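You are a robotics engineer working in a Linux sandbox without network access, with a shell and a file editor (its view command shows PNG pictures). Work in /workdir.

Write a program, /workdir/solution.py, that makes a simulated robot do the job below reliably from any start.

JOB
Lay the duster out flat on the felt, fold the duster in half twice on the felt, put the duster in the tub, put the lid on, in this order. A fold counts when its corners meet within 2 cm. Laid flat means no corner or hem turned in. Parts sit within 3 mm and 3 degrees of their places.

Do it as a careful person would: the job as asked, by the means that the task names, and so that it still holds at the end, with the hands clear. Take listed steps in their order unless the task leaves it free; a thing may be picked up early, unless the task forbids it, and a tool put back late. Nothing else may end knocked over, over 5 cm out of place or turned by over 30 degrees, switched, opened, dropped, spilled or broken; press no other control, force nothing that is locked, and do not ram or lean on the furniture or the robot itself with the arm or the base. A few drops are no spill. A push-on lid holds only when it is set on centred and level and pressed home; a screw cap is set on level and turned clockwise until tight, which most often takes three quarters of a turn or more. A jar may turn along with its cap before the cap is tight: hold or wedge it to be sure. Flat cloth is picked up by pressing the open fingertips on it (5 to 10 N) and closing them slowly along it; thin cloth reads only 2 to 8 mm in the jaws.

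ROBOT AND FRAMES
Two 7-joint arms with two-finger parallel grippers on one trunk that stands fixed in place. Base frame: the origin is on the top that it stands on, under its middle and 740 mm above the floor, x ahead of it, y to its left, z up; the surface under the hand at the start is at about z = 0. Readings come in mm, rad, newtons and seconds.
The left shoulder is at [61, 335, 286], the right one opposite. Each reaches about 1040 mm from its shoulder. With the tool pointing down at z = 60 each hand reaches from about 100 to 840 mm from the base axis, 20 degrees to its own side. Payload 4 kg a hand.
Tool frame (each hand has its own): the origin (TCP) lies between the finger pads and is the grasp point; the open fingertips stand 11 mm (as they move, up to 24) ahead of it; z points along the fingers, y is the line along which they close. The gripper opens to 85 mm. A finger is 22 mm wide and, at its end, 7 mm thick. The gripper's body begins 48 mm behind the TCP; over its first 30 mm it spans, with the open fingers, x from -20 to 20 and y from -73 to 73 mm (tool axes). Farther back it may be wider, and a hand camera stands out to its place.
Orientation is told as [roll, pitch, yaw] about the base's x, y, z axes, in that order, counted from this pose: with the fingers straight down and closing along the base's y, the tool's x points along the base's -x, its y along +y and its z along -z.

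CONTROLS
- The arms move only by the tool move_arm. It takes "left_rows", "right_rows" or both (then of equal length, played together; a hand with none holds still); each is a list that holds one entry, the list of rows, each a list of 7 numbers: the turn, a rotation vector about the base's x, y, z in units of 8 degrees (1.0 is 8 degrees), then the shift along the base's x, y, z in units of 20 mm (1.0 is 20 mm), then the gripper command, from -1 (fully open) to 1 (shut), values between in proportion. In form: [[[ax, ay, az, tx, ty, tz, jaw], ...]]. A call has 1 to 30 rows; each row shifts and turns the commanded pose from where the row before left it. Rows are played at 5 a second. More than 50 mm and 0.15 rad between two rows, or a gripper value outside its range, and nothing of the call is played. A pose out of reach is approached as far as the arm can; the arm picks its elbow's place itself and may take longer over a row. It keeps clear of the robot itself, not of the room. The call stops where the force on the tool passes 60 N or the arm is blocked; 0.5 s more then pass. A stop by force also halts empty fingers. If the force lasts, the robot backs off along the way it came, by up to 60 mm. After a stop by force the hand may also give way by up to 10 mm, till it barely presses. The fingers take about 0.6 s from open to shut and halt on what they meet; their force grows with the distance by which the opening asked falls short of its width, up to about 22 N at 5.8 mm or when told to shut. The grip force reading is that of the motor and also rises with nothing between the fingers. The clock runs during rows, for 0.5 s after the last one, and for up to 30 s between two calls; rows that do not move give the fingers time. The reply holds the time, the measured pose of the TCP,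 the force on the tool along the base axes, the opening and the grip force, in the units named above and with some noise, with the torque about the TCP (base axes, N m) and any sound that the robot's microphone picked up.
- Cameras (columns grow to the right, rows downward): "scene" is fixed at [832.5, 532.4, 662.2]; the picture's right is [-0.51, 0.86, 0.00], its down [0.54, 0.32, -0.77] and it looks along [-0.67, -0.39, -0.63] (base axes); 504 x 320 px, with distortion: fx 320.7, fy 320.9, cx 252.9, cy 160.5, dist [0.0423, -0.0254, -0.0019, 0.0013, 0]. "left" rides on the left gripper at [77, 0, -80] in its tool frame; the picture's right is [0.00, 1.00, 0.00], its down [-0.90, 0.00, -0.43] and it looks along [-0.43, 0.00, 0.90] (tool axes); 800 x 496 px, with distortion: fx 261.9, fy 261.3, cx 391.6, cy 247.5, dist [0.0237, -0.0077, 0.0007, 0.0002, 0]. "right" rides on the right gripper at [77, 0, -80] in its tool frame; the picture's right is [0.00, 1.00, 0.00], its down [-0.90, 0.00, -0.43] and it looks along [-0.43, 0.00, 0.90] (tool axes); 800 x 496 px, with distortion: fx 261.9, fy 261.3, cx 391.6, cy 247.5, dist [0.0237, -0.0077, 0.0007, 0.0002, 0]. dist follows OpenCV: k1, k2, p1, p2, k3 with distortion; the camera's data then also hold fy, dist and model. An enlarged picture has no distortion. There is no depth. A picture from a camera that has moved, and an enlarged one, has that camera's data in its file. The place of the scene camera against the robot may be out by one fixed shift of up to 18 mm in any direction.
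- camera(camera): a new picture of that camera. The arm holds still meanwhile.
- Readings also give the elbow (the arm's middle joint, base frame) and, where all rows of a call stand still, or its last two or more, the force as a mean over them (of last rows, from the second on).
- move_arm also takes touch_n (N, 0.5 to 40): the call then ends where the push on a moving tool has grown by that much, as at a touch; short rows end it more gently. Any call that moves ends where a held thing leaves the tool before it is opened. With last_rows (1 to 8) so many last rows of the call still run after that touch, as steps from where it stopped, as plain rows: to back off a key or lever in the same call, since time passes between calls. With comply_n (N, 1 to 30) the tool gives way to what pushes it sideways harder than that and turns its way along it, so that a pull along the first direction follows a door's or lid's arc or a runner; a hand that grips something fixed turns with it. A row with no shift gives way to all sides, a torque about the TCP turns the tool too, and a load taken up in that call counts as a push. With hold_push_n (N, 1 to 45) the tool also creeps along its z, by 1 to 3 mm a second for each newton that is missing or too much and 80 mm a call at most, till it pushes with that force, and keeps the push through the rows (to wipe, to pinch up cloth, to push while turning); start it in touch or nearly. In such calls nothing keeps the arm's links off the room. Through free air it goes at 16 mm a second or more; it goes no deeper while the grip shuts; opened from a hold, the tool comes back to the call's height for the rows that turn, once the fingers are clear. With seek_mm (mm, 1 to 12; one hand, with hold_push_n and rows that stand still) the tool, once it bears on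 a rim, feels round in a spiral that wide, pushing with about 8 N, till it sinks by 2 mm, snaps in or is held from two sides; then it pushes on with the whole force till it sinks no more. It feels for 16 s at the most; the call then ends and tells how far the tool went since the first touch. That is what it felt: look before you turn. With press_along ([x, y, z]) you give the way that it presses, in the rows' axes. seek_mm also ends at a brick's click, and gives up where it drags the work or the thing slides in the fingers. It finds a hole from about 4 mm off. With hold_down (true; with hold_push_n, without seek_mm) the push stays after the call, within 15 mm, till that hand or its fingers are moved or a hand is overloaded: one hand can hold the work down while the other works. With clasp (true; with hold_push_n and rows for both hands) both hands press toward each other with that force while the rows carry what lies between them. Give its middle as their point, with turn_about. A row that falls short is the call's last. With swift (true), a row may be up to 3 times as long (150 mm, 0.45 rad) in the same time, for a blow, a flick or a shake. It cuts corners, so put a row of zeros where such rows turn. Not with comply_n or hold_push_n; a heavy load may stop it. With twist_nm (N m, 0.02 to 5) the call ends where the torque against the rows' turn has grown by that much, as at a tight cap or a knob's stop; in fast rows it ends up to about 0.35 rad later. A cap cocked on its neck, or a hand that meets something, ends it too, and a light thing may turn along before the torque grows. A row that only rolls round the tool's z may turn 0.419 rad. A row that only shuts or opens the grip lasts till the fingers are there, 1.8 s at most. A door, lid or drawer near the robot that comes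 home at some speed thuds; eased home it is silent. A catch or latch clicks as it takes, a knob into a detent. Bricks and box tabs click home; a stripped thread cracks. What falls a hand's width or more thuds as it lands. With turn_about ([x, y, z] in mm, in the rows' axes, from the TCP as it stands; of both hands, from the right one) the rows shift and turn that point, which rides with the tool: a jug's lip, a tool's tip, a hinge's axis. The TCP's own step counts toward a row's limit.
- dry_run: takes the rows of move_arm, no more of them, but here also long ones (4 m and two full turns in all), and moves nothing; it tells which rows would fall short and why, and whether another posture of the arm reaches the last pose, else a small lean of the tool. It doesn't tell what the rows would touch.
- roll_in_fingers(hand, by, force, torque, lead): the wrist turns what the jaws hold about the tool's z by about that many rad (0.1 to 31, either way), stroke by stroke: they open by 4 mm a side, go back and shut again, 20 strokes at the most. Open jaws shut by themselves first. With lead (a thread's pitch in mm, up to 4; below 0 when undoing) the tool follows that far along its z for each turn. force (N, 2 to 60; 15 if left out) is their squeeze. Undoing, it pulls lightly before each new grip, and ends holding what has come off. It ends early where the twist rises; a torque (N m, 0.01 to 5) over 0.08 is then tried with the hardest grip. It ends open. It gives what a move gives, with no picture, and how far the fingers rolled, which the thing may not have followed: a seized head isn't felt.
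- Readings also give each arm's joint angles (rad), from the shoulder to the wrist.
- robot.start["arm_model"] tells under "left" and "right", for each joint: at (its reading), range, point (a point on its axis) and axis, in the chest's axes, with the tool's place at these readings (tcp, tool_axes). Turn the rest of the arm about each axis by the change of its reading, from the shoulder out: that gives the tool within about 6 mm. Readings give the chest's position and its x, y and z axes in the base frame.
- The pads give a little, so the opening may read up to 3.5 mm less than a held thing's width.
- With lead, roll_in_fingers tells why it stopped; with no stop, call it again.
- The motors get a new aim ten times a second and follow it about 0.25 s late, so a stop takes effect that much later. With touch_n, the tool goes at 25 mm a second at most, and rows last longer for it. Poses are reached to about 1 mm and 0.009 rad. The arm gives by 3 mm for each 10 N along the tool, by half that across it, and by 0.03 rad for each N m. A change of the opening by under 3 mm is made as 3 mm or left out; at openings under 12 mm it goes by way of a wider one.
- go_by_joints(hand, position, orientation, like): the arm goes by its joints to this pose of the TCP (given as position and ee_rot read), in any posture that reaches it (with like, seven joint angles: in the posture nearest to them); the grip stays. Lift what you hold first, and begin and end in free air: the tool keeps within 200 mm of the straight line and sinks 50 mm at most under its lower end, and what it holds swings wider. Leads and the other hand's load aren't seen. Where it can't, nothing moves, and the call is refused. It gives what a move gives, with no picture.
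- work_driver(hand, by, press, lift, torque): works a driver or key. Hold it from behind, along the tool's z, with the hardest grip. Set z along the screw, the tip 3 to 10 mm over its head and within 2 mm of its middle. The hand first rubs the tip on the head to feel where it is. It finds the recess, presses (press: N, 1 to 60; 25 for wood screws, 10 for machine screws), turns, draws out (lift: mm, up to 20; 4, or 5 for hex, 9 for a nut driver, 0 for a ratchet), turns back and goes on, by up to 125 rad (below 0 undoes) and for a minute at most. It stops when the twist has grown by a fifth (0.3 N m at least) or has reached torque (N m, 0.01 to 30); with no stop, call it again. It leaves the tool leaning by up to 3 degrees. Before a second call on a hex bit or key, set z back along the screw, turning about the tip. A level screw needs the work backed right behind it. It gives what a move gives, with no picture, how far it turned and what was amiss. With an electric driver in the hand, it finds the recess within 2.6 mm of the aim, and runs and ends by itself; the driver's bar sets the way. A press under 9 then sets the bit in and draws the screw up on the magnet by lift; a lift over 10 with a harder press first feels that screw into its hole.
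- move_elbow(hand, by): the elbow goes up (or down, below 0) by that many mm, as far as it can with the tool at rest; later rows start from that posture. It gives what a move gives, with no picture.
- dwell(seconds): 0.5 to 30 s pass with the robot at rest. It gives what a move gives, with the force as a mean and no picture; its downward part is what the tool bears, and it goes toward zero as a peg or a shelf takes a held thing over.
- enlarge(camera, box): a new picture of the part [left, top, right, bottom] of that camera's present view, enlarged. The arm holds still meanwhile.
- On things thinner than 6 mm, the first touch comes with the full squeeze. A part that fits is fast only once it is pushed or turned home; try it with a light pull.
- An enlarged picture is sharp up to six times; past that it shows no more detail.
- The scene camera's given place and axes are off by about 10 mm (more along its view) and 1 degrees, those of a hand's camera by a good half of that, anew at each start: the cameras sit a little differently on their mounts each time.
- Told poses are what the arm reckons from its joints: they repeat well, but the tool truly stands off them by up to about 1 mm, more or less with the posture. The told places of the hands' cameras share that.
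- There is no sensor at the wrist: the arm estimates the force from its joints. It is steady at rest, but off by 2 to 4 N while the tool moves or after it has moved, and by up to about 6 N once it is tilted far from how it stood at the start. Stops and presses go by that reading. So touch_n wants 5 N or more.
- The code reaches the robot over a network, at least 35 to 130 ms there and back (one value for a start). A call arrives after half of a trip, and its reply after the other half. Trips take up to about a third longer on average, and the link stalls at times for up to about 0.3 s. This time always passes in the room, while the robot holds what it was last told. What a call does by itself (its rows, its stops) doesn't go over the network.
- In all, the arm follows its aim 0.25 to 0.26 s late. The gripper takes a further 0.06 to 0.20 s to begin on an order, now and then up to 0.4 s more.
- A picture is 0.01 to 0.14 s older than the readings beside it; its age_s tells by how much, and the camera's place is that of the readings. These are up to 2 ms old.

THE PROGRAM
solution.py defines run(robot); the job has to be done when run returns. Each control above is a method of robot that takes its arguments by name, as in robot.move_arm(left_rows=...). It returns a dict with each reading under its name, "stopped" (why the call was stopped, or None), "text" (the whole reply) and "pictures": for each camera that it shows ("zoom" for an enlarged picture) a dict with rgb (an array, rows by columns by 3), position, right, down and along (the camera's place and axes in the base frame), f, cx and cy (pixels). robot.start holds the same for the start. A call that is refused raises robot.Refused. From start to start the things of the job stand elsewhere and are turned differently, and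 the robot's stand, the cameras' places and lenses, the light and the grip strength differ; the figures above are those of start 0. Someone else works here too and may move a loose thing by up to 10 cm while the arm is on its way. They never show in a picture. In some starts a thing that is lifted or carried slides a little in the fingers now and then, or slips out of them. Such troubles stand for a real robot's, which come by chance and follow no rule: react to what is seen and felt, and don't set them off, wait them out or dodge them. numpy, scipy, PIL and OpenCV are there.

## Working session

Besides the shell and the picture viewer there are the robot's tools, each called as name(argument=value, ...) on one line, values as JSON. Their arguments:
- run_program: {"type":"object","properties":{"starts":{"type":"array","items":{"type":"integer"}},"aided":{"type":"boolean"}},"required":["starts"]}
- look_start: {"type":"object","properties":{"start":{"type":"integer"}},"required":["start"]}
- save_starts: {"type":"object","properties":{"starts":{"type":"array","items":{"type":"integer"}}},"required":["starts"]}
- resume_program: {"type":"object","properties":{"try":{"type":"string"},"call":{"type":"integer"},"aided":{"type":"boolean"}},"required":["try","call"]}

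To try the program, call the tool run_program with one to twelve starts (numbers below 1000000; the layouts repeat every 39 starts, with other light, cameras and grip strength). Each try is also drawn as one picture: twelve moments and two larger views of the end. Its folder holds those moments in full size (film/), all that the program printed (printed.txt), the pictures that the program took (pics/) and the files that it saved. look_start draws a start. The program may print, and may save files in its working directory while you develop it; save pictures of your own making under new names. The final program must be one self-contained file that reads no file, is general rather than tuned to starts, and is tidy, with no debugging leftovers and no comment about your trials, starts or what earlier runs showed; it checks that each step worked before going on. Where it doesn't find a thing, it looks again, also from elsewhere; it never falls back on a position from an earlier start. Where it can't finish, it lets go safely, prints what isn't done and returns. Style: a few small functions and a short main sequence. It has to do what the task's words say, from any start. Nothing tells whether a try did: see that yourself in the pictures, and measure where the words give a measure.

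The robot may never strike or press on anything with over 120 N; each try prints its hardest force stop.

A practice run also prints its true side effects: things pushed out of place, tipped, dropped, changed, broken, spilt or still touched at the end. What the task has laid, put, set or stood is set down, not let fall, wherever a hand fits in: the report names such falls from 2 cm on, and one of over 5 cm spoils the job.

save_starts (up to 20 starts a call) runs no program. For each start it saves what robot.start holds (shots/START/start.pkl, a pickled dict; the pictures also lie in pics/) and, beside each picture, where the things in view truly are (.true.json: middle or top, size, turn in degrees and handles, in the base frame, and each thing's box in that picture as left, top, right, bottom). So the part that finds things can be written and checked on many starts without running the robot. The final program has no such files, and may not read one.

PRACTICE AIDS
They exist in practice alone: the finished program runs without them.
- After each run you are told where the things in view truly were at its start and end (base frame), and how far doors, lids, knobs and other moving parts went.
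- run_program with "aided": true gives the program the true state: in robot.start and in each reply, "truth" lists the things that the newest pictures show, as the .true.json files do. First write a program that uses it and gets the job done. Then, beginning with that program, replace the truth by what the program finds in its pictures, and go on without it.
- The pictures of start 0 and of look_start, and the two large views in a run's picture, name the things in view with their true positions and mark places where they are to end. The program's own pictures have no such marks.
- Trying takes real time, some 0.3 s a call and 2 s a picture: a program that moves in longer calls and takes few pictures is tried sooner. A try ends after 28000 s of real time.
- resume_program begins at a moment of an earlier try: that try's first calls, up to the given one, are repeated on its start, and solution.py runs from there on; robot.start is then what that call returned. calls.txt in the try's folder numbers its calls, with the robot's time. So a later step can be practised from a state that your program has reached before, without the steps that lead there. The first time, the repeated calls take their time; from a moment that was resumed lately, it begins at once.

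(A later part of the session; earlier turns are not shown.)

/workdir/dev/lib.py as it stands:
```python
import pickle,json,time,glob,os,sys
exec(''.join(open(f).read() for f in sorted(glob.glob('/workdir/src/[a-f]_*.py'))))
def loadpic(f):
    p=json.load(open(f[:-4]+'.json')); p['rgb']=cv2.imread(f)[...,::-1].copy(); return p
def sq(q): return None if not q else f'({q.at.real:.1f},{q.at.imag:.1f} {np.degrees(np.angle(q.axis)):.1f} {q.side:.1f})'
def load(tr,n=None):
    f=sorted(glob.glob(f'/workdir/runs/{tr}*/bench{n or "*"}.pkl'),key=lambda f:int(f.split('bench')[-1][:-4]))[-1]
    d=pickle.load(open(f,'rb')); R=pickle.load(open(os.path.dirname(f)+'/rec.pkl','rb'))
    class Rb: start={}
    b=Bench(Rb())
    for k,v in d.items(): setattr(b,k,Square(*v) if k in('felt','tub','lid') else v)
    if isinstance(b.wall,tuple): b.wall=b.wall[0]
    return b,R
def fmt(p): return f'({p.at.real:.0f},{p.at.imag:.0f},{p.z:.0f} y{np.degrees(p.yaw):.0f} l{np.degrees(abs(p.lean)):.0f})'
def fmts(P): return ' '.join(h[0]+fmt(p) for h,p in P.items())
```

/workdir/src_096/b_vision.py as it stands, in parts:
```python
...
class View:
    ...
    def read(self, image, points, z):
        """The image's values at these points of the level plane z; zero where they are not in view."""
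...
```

View /workdir/view/m.png

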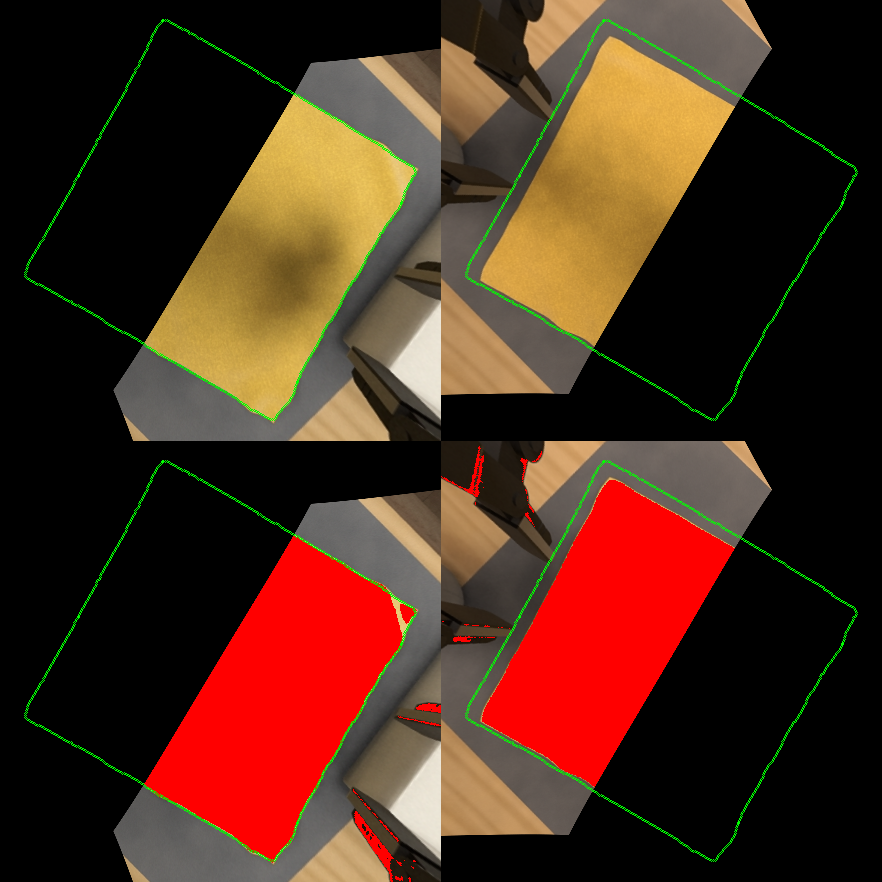

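```bash
cd /workdir; ls runs/097_start15 | grep -v bench; ls runs/097_start15/film; for s in 15 1 8 6 20; do echo == $s; grep -a -E 'STOP|hitch:|LONG|elbow' runs/097_start$s/log.txt | cut -d' ' -f2- | grep -v -E 'took nothing|did not hold|slipped' | cut -c1-210 | head -24; done
```

```text
calls.txt
film
film.png
log.txt
pics
printed.txt
rec.pkl
solution.py
00_0s.png
01_36s.png
02_74s.png
03_99s.png
04_146s.png
05_216s.png
06_301s.png
07_421s.png
08_585s.png
09_687s.png
10_803s.png
11_920s.png
== 15
43 elbow left [185.9, 334.0, 688.0]
50 elbow left [276.9, 348.0, 646.1]
64 STOP row 3 (left hand): the arm was blocked (upper arm on something outside); the commanded po
hitch: the left hand did not get there: stopped in row 3 (left hand): the arm was blocked (upper arm on something outside); the commanded pose is now the measured one ['spread', 'wipe_off', 'wipe_off', 'follow'
67 STOP row 2 (left hand): the arm was blocked (upper arm on something outside); the commanded po
71 STOP row 2 (left hand): the arm was blocked; the commanded pose is now the measured one
hitch: the left hand did not get there: stopped in row 2 (left hand): the arm was blocked; the commanded pose is now the measured one ['view_from', 'go', 'travel', 'follow'] 71 t: 133.2 | left_position: [261.5,
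73 STOP row 2 (left hand): the arm was blocked (upper arm on something outside); the commanded po
hitch: the left hand did not get there: stopped in row 2 (left hand): the arm was blocked (upper arm on something outside); the commanded pose is now the measured one ['go', 'make_room', 'travel', 'follow'] 73 
75 STOP row 2 (left hand): the arm was blocked (upper arm on something outside); the commanded po
hitch: the left hand did not get there: stopped in row 2 (left hand): the arm was blocked (upper arm on something outside); the commanded pose is now the measured one ['view_from', 'go', 'make_room', 'follow'] 
77 STOP row 2 (left hand): the arm was blocked (upper arm on something outside); the commanded po
hitch: the left hand did not get there: stopped in row 2 (left hand): the arm was blocked (upper arm on something outside); the commanded pose is now the measured one ['view_from', 'go', 'travel', 'follow'] 77 
79 STOP row 2 (left hand): the arm was blocked (upper arm on something outside); the commanded po
hitch: the left hand did not get there: stopped in row 2 (left hand): the arm was blocked (upper arm on something outside); the commanded pose is now the measured one ['go', 'make_room', 'travel', 'follow'] 79 
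81 STOP row 2 (left hand): the arm was blocked (upper arm on something outside); the commanded po
hitch: the left hand did not get there: stopped in row 2 (left hand): the arm was blocked (upper arm on something outside); the commanded pose is now the measured one ['view_from', 'go', 'make_room', 'follow'] 
85 elbow left [154.9, 334.9, 696.0]
92 elbow left [270.1, 367.1, 648.9]
108 elbow left [268.9, 372.2, 648.8]
124 elbow left [270.0, 382.9, 646.9]
140 elbow left [290.8, 343.9, 637.8]
158 elbow left [215.2, 344.9, 677.0]
162 elbow left [396.0, 370.0, 536.0]
== 1
hitch: no clear way for the right arm ['look_down', 'view_from', 'go', 'travel'] 23
hitch: no clear way for the right arm ['look_down', 'view_from', 'go', 'travel'] 33
hitch: there is no way to lay the duster from this hold ['fold_and_stow', 'flatten', 'spread', 'hang'] 45
hitch: no clear way for the left and right arm ['spread', 'hover', 'go', 'travel'] 54
hitch: no clear way for the right arm ['hover', 'go', 'make_room', 'travel'] 58
hitch: no clear way for the right arm ['hover', 'go', 'make_room', 'travel'] 64
71 elbow right [-22.0, -414.0, 690.0]
88 elbow right [70.1, -416.2, 698.2]
89 elbow left [113.9, 224.0, 690.0]
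93 elbow right [163.1, -371.3, 691.9]
108 LONG move_arm 14.9
135 STOP row 15 (left hand): the arm was blocked (forearm on the robot's body); the commanded pose
145 LONG move_arm 17.4
hitch: the left hand did not get there: None ['spread', 'wipe_off', 'wipe_off', 'follow'] 172 t: 350.0 | left_position: [-42.8, -117.7, 88.5] | left_ee_rot: [-0.004, 0.0, 1.929] | left_contact_force: [-0.3, -1.
hitch: there is no way to lay the duster from this hold ['fold_and_stow', 'flatten', 'spread', 'hang'] 353
364 elbow right [226.8, -239.0, 661.0]
hitch: there is no way to lay the duster from this hold ['fold_and_stow', 'flatten', 'spread', 'hang'] 369
hitch: there is no way to lay the duster from this hold ['fold_and_stow', 'flatten', 'spread', 'hang'] 416
hitch: there is no way to lay the duster from this hold ['fold_and_stow', 'flatten', 'spread', 'hang'] 431
== 8
26 elbow left [107.0, 81.0, 621.0]
hitch: the duster lies out of reach ['turn_over', 'turn_over', 'best_move', 'best_move'] 140
hitch: the duster lies out of reach ['turn_over', 'turn_over', 'best_move', 'best_move'] 196
217 elbow right [89.1, -444.8, 690.2]
hitch: the duster lies out of reach ['turn_over', 'turn_over', 'best_move', 'best_move'] 259
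hitch: the duster lies out of reach ['turn_over', 'turn_over', 'best_move', 'best_move'] 291
hitch: the duster lies out of reach ['turn_over', 'turn_over', 'best_move', 'best_move'] 332
370 elbow right [311.0, -474.0, 590.9]
382 STOP row 3 (right hand): the force on the tool passed its limit at 60 N (the readings are from
hitch: the right hand did not get there: stopped in row 3 (right hand): the force on the tool passed its limit at 60 N (the readings are from after the stop); the commanded pose is now the measured one ['view_f
hitch: the duster lies out of reach ['turn_over', 'turn_over', 'best_move', 'best_move'] 429
hitch: the duster lies out of reach ['turn_over', 'turn_over', 'best_move', 'best_move'] 461
== 6
hitch: no clear way for the left and right arm ['spread', 'hover', 'go', 'travel'] 32
hitch: no clear way for the left and right arm ['spread', 'hover', 'go', 'travel'] 40
49 elbow left [61.0, 48.1, 598.1]
50 elbow right [137.0, -435.2, 686.0]
113 elbow left [201.9, 229.8, 669.0]
134 elbow right [173.1, -167.1, 657.1]
135 elbow left [257.1, 187.1, 628.9]
156 elbow right [148.0, -156.0, 658.9]
168 STOP row 23 (left hand): the held thing left the tool; the commanded pose is now the measured 
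hitch: the right hand did not get there: None ['sweep_corners', 'sweep_out', 'sweep_out', 'follow'] 182 t: 338.1 | left_position: [329.2, 604.0, 253.8] | left_ee_rot: [0.002, -0.002, -2.358] | left_contact_forc
hitch: no clear way for the left and right arm ['look_down', 'view_from', 'go', 'travel'] 209
hitch: no clear way for the right arm ['view_from', 'go', 'make_room', 'travel'] 217
224 elbow right [234.0, -398.9, 663.0]
227 elbow right [161.1, -409.9, 685.8]
231 elbow right [219.9, -57.0, 563.0]
hitch: the left hand did not get there: None ['try_hold', 'wipe_off', 'wipe_off', 'follow'] 240 t: 389.5 | left_position: [245.8, 190.3, 47.5] | left_ee_rot: [0.007, -0.476, -2.431] | left_contact_force: [1.2, 
289 elbow right [311.9, -219.1, 603.9]
310 elbow left [216.1, 98.9, 601.9]
317 elbow left [274.0, 186.1, 618.0]
384 elbow left [172.1, 206.8, 672.0]
440 elbow right [151.0, -368.1, 695.2]
444 elbow left [225.9, 268.0, 667.1]
461 elbow right [200.0, -86.8, 599.0]
== 20
46 elbow right [154.9, -56.1, 591.0]
202 STOP row 8 (left hand): the held thing left the tool; the commanded pose is now the measured o
219 elbow left [268.2, 300.1, 650.0]
240 elbow left [353.1, 277.9, 584.1]
257 elbow right [284.0, -167.1, 603.0]
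```

View /workdir/runs/097_start15/film.png

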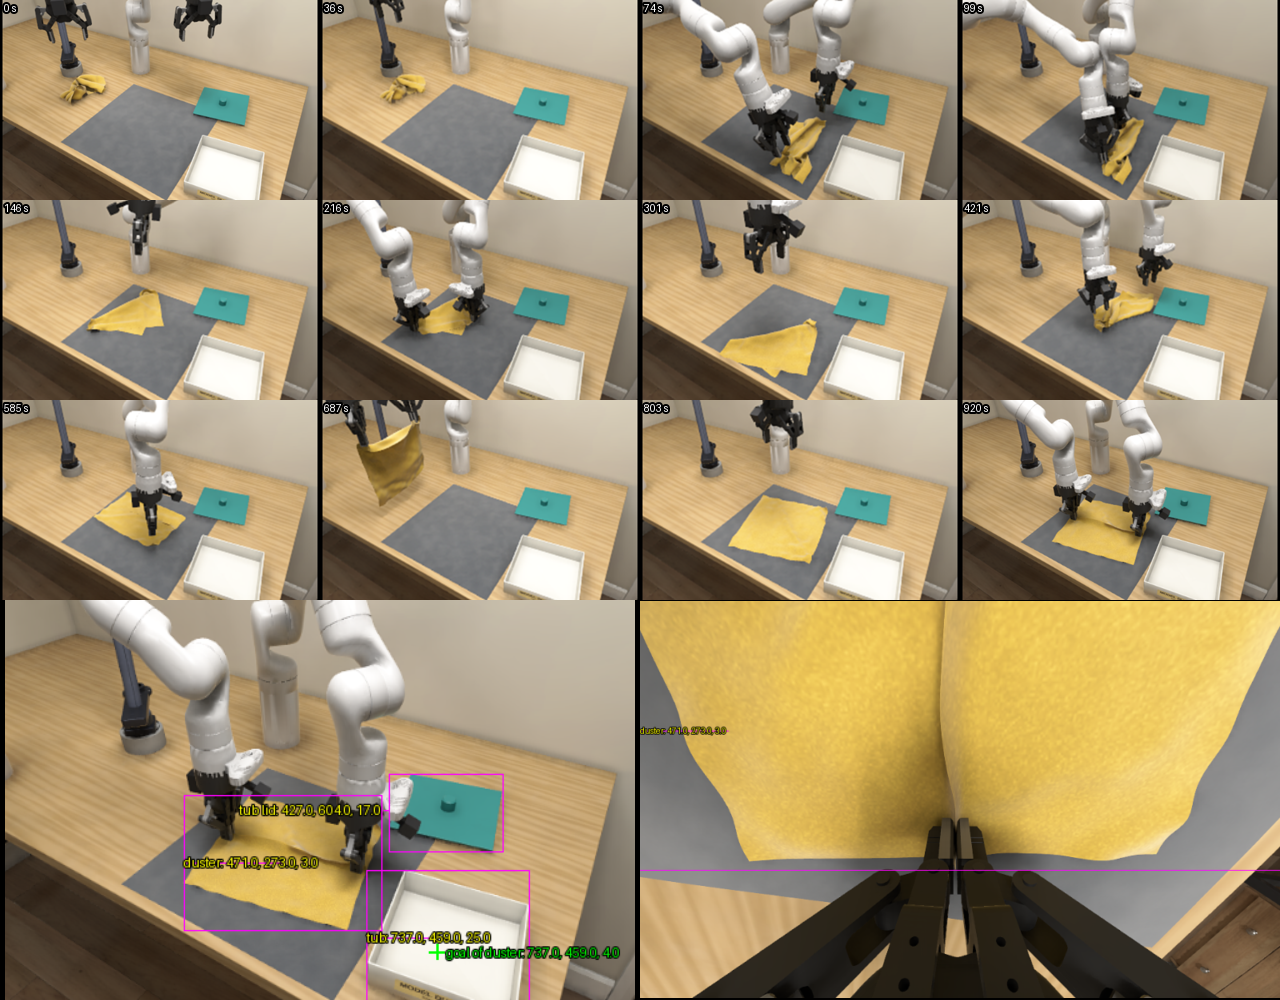

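```bash
cd /workdir; sed -n 1,400p runs/097_start15/log.txt | grep -a -n -B14 -A1 '64 STOP' | cut -c1-900; sed -n 55,66p runs/097_start15/calls.txt | cut -c1-200; grep -a -A1 '382 STOP' runs/097_start8/log.txt | cut -c1-1000
```

```text
3-[68] 27 touch row 5 (left hand): 
4-[80]   pinched n 28 [('l', 2.0, (5.0), 7.3), ('r', 2.3, (3.1), 7.0)]
5-[85]   tried [('r', 2.0), ('l', 2.0)]
6-[115] 33 touch row 18 (right hand)
7-[116]   stretch 0 132->194 2.0 2.0
8-[137]   wipe [('r', 2.0, '(627,258,7 y-132 l21)'), ('l', 2.0, '(503,405,7 y-131 l0)')]
9-[163] 43 elbow left [185.9, 334.0, 688.0]
10-[168] #2 n47 t84 area 0.304 open 0.32 6
11-[169]   move V3 doubt 2.9 l(478,310,0 y-66 l1) r(635,222,0 y-177 l27) -> l(409,403,2 y-155 l1) r(324,244,2 y-266 l28) 1.2s
12-[175] 50 elbow left [276.9, 348.0, 646.1]
13-[202]   pinched n 53 [('l', 2.0, (1.4), 7.8), ('r', 2.3, (6.8), 7.8)]
14-[211]   tried [('l', 2.0), ('r', 2.3)]
15-[271]   stretch 0 161->283 2.0 2.3
16-[306]   wipe [('l', 2.0, '(280,336,7 y-94 l35)'), ('r', 2.3, '(434,99,6 y-206 l0)')]
17:[317] 64 STOP row 3 (left hand): the arm was blocked (upper arm on something outside); the commanded po
18-[317] hitch: the left hand did not get there: stopped in row 3 (left hand): the arm was blocked (upper arm on something outside); the commanded pose is now the measured one ['spread', 'wipe_off', 'wipe_off', 'follow'] 64 t: 127.1 | left_position: [259.5, 352.0, 46.6] | left_ee_rot: [0.005, -0.595, -1.66] | left_contact_force: [-0.5, 0.6, 1.1] | left_ft_torque: [0.17, -0.16, -0.22] | left_opening: 44.6 | left_gripper_force: 0.0 | left_joint angles: [1.696, -0.935, 2.22, 2.407, 0.492, 0.559, -1.344] | left_elbow: [117.0, 661.0, 540.2] | right_position: [423.4, 75.0, 44.7] | right_ee_rot: [-0.002, 0.003, 2.691] | right_contact_force: [-2.3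, 0.5, 1.4] | right_ft_torque: [-0.12, -0.34, 0.17] | right_opening: 43.6 | right_gripper_force: 0.0 | right_joint angles: [1.072, 0.86, 0.407, 1.491, -0.4, 0.869, -0.983] | right_elbow: [219.2, -50.9, 558.1] | left joints allow a turn about the tool's 
55 100.7 s dry_run
56 104.7 s move_arm
57 105.4 s move_arm
58 112.0 s move_arm
59 112.8 s move_arm
60 113.2 s dry_run
61 117.3 s move_arm
62 122.5 s move_arm
63 126.1 s move_arm
64 127.1 s move_arm
65 128.1 s move_arm
66 129.0 s move_arm
[1067] 382 STOP row 3 (right hand): the force on the tool passed its limit at 60 N (the readings are from
[1067] hitch: the right hand did not get there: stopped in row 3 (right hand): the force on the tool passed its limit at 60 N (the readings are from after the stop); the commanded pose is now the measured one ['view_from', 'go', 'travel', 'follow'] 382 t: 713.6 | left_position: [159.0, -31.8, 253.9] | left_ee_rot: [-0.002, -0.004, 1.834] | left_contact_force: [0.3, -2.5, 1.1] | left_ft_torque: [0.39, 0.03, -0.07] | left_opening: 44.0 | left_gripper_force: 0.1 | left_joint angles: [1.042, 0.239, -0.321, 1.78, 0.084, 1.14, -0.084] | left_elbow: [114.0, 249.2, 695.0] | right_position: [392.0, -630.2, 114.5] | right_ee_rot: [0.042, -0.002, 2.997] | right_contact_force: [0.7, -1.4, 0.2] | right_ft_torque: [0.26, 0.11, 0.1] | right_opening: 85.3 | right_gripper_force: 0.1 | right_joint angles: [-0.677, 0.545, 0.052, 1.812, 0.012, 0.766, 0.567] | right_elbow: [226.9, -471.1, 645.9] | right joints allow a turn about the tool's z of: [4.712, -3.491] | chest position: [0.1, -0.0, 285.8] | chest 
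```

View /workdir/runs/097_start8/film.png

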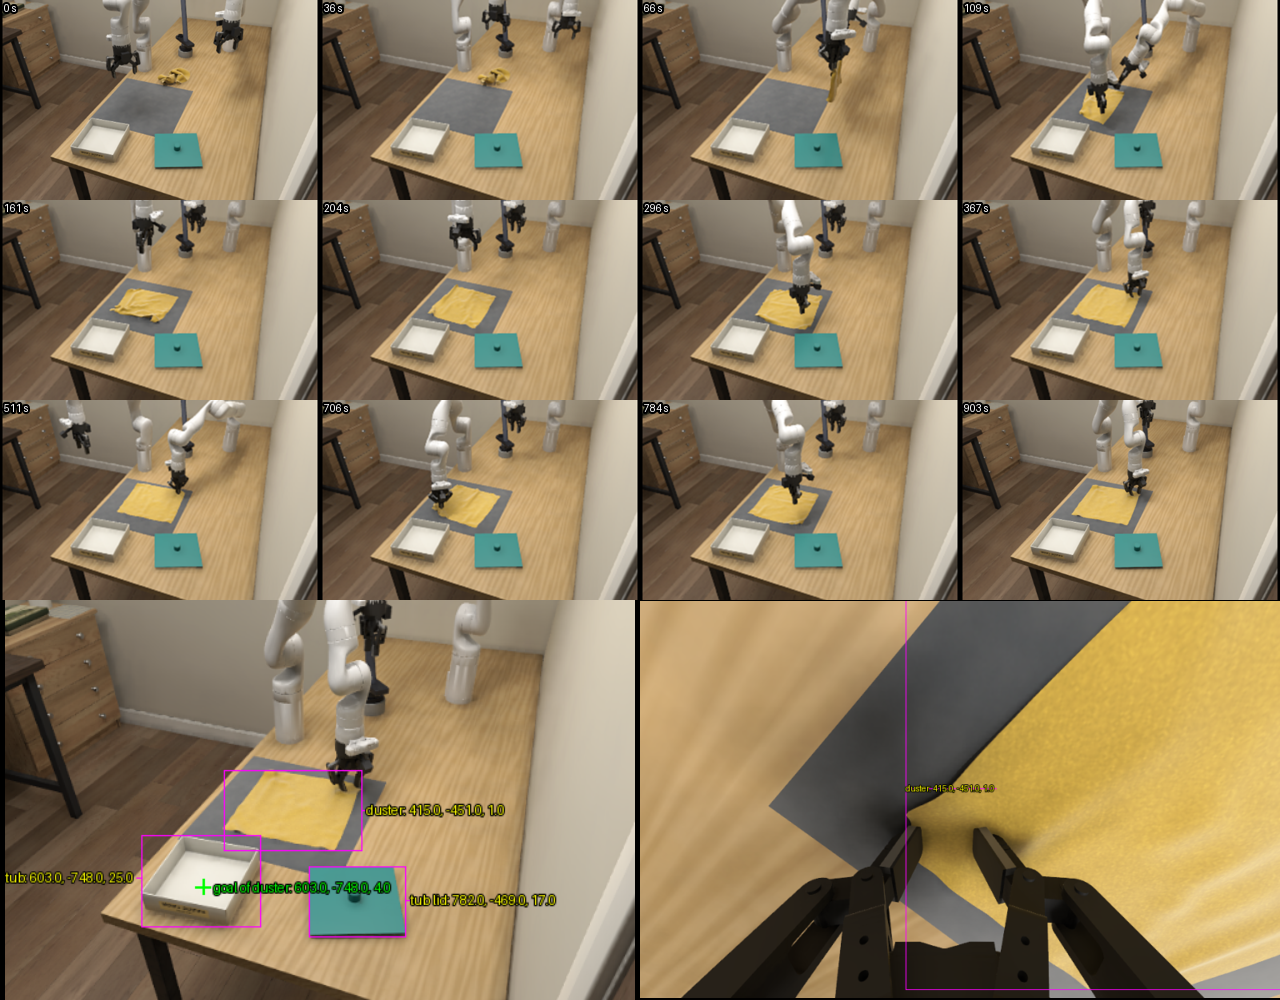

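```bash
cd /workdir; cat > /tmp/a.py <<'E'
exec(open('/workdir/dev/lib.py').read())
for s in (8,15,1,6):
    b,R=load(f'097_start{s}')
    print(s,sq(b.felt),sq(b.tub),sq(b.lid),np.round(b.wall,2),np.round(b.middle))
E
python /tmp/a.py; grep -a -B8 -A6 '382 STOP' runs/097_start8/log.txt | cut -c1-200; sed -n 374,386p runs/097_start8/calls.txt
```

```text
8 (417.6,-472.2 44.8 420.0) (603.9,-747.9 50.7 189.8) (781.6,-468.7 66.3 192.1) (0.72+0.69j) (418-455j)
15 (474.3,275.5 45.2 420.0) (736.8,458.8 53.6 189.5) (425.6,597.4 55.6 191.8) (-0.69+0.72j) (474+276j)
1 (474.3,275.5 45.2 420.0) (736.8,458.8 53.6 189.5) (425.6,597.4 55.6 191.8) (-0.69+0.72j) (474+276j)
6 (261.4,63.7 45.5 420.0) (514.8,185.2 54.2 189.3) (306.8,389.5 23.4 191.8) (-0.72+0.69j) (262+29j)
[996]   pinched n 354 [('l', 2.0, (1.2), 6.4), ('r', 4.8, (4.0), 6.3)]
[999]   tried [('l', 2.0), ('r', 1.5)]
[1011]   stretch 1 215->226 2.0 1.5
[1024]   wipe [('l', 2.0, '(262,-452,5 y-277 l21)'), ('r', 1.5, '(412,-621,4 y-166 l1)')]
[1037] #24 n367 t688 area 0.935 open 0.94 [(141, -4), (143, -3), (99, 1), (98, -1), (123, -5)]
[1037]   sweep n 367 10
[1040] 370 elbow right [311.0, -474.0, 590.9]
[1049]   sweep n 374 28
[1067] 382 STOP row 3 (right hand): the force on the tool passed its limit at 60 N (the readings are from
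[1067] hitch: the right hand did not get there: stopped in row 3 (right hand): the force on the tool passed its limit at 60 N (the readings are from after the stop); the commanded pose is now the meas
[1074] #25 n393 t723 area 0.771 open 0.78 [(115, -1), (96, 3), (101, -1), (122, -5)]
[1075]   move V3 doubt 3.0 l(443,-365,0 y-373 l28) r(259,-517,0 y-257 l7) -> l(258,-446,2 y-282 l21) r(416,-624,2 y-166 l0) 0.8s
[1089]   pinched n 398 [('l', 2.0, (6.0), 7.9), ('r', 2.0, (2.5), 7.2)]
[1093]   tried [('l', 2.0), ('r', 1.5)]
[1111] 403 touch row 4 (left hand): 
374 699.9 s move_arm
375 700.0 s dry_run
376 703.7 s move_arm
377 704.8 s move_arm
378 706.4 s move_arm
379 711.3 s move_arm
380 712.5 s move_arm
381 712.6 s dry_run
382 713.6 s move_arm
383 713.6 s dry_run
384 715.2 s move_arm
385 715.3 s dry_run
386 717.4 s move_arm
```

```bash
cd /workdir; grep -a -A26 'folded? 148 1' runs/097_start17/log.txt | cut -c1-170; ls runs/097_start17/pics/*.png | tail -22 | xargs -n1 basename | tr '\n' ' '; cat dev/mont.py | head -20
```

```text
[1283]   folded? 148 1 n371 len 152 wid 154 way 74 [16, 3, 11, 16, 14, 12]
[1308]   stow pinch left 6.4 [17, 4, 13, 13, 14, 14] l(298,89,6 y-202 l0)
[1327]   locate tub with the duster 50 (494.7,164.3 52.6 182.2) off 34.2 0s
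[1327]   at rim None None [29, 9, 21, 30, 33, 25]
[1341]   locate tub with the duster 50 (497.8,191.4 52.6 211.0) off 27.2 0s
[1341]   at rim None None [39, 15, 14, 50, 51, 21]
[1354]   locate tub with the duster 50 (490.8,179.9 32.0 190.0) off 13.4 0s
[1354]   at rim None None [25, 15, 19, 44, 35, 31]
[1369]   locate tub with the duster 50 (485.5,177.1 28.0 190.0) off 6.0 0s
[1369]   at rim None None [20, 10, 18, 39, 28, 27]
[1389]   neat? 0 n400 149x159 fill 0.87 out 8 [22, 13, 18, 22, 19, 27]
[1389]   move V3 doubt 0.0 l(489,184,0 y-217 l0) -> l(437,-15,2 y-233 l0) 0.1s
[1418]   pinched n 405 [('l', 1.9, (6.7), 8.3)]
[1444]   wipe [('l', 1.9, '(438,-15,3 y-233 l0)')]
[1464] #20 n413 t845 area 0.322 open 0.34 6
[1465]   move V3 doubt 5.1 r(427,0,0 y-51 l0) l(244,43,0 y-299 l0) -> r(412,47,2 y-86 l0) l(288,188,2 y-335 l7) 0.7s
[1470] 417 elbow left [193.9, 207.9, 666.1]
[1483]   pinched n 420 [('l', 1.9, (1.8), 7.9), ('r', 2.9, (2.2), 6.8)]
[1487]   tried [('r', 2.6), ('l', 1.9)]
[1516]   stretch 0 160->283 1.9 2.6
[1518] 427 dry left  row 2: the arm would meet the robot's body; short by 28.0 mm
[1518] 427 dry right row 4: the arm would meet the other arm; short by 18.0 mm an
[1518] hitch: there is no way to lay the duster from this hold ['fold_and_stow', 'flatten', 'spread', 'hang'] 427
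[1518] HITCH 427 there is no way to lay the duster from this hold
[1554] #21 n441 t893 area 0.432 open 0.44 6
[1555]   move V3 doubt 5.1 l(272,73,0 y-207 l1) r(120,73,0 y-146 l1) -> l(261,191,2 y-178 l8) r(129,117,2 y-117 l1) 0.9s
[1564] EXC SystemError('time limit') [('run', 1511), ('fold_and_stow', 1386), ('flatten', 1079), ('spread', 948), ('hover', 788), ('go', 555), ('travel', 534), ('follow',
384_right.png 385_left.png 393_zoom.png 397_right.png 398_left.png 399_left.png 403_left.png 409_right.png 410_left.png 411_scene.png 419_zoom.png 422_zoom.png 425_left.png 429_scene.png 432_left.png 435_left.png 438_left.png 441_left.png 448_zoom.png 462_zoom.png 488_zoom.png 491_zoom.png import sys,glob,cv2,numpy as np
d=sys.argv[1]; pat=sys.argv[2] if len(sys.argv)>2 else 'x*.png'; cols=int(sys.argv[3]) if len(sys.argv)>3 else 3
import os
if not os.path.isdir(d): d=sorted(glob.glob(f'/workdir/runs/{d}*'))[-1]
fs=sorted(glob.glob(d+'/'+pat)); W=int(sys.argv[4]) if len(sys.argv)>4 else 520; H=int(W*0.68); ims=[]
for f in fs:
    im=cv2.imread(f); k=min(W/im.shape[1],H/im.shape[0]); im=cv2.resize(im,None,fx=k,fy=k,interpolation=cv2.INTER_AREA)
    o=np.zeros((H,W,3),np.uint8); o[:im.shape[0],:im.shape[1]]=im[:H,:W]; cv2.putText(o,os.path.basename(f)[:-4],(3,H-5),0,0.4,(0,255,255),1); ims.append(o)
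while len(ims)%cols: ims.append(np.zeros((H,W,3),np.uint8))
cv2.imwrite('/workdir/view/m.png',np.vstack([np.hstack(ims[i:i+cols]) for i in range(0,len(ims),cols)]))
```

```bash
cd /workdir; python dev/mont.py runs/097_start17/pics '4[1-6][0-9]_*.png' 4 400
```

```text
(no output)
```

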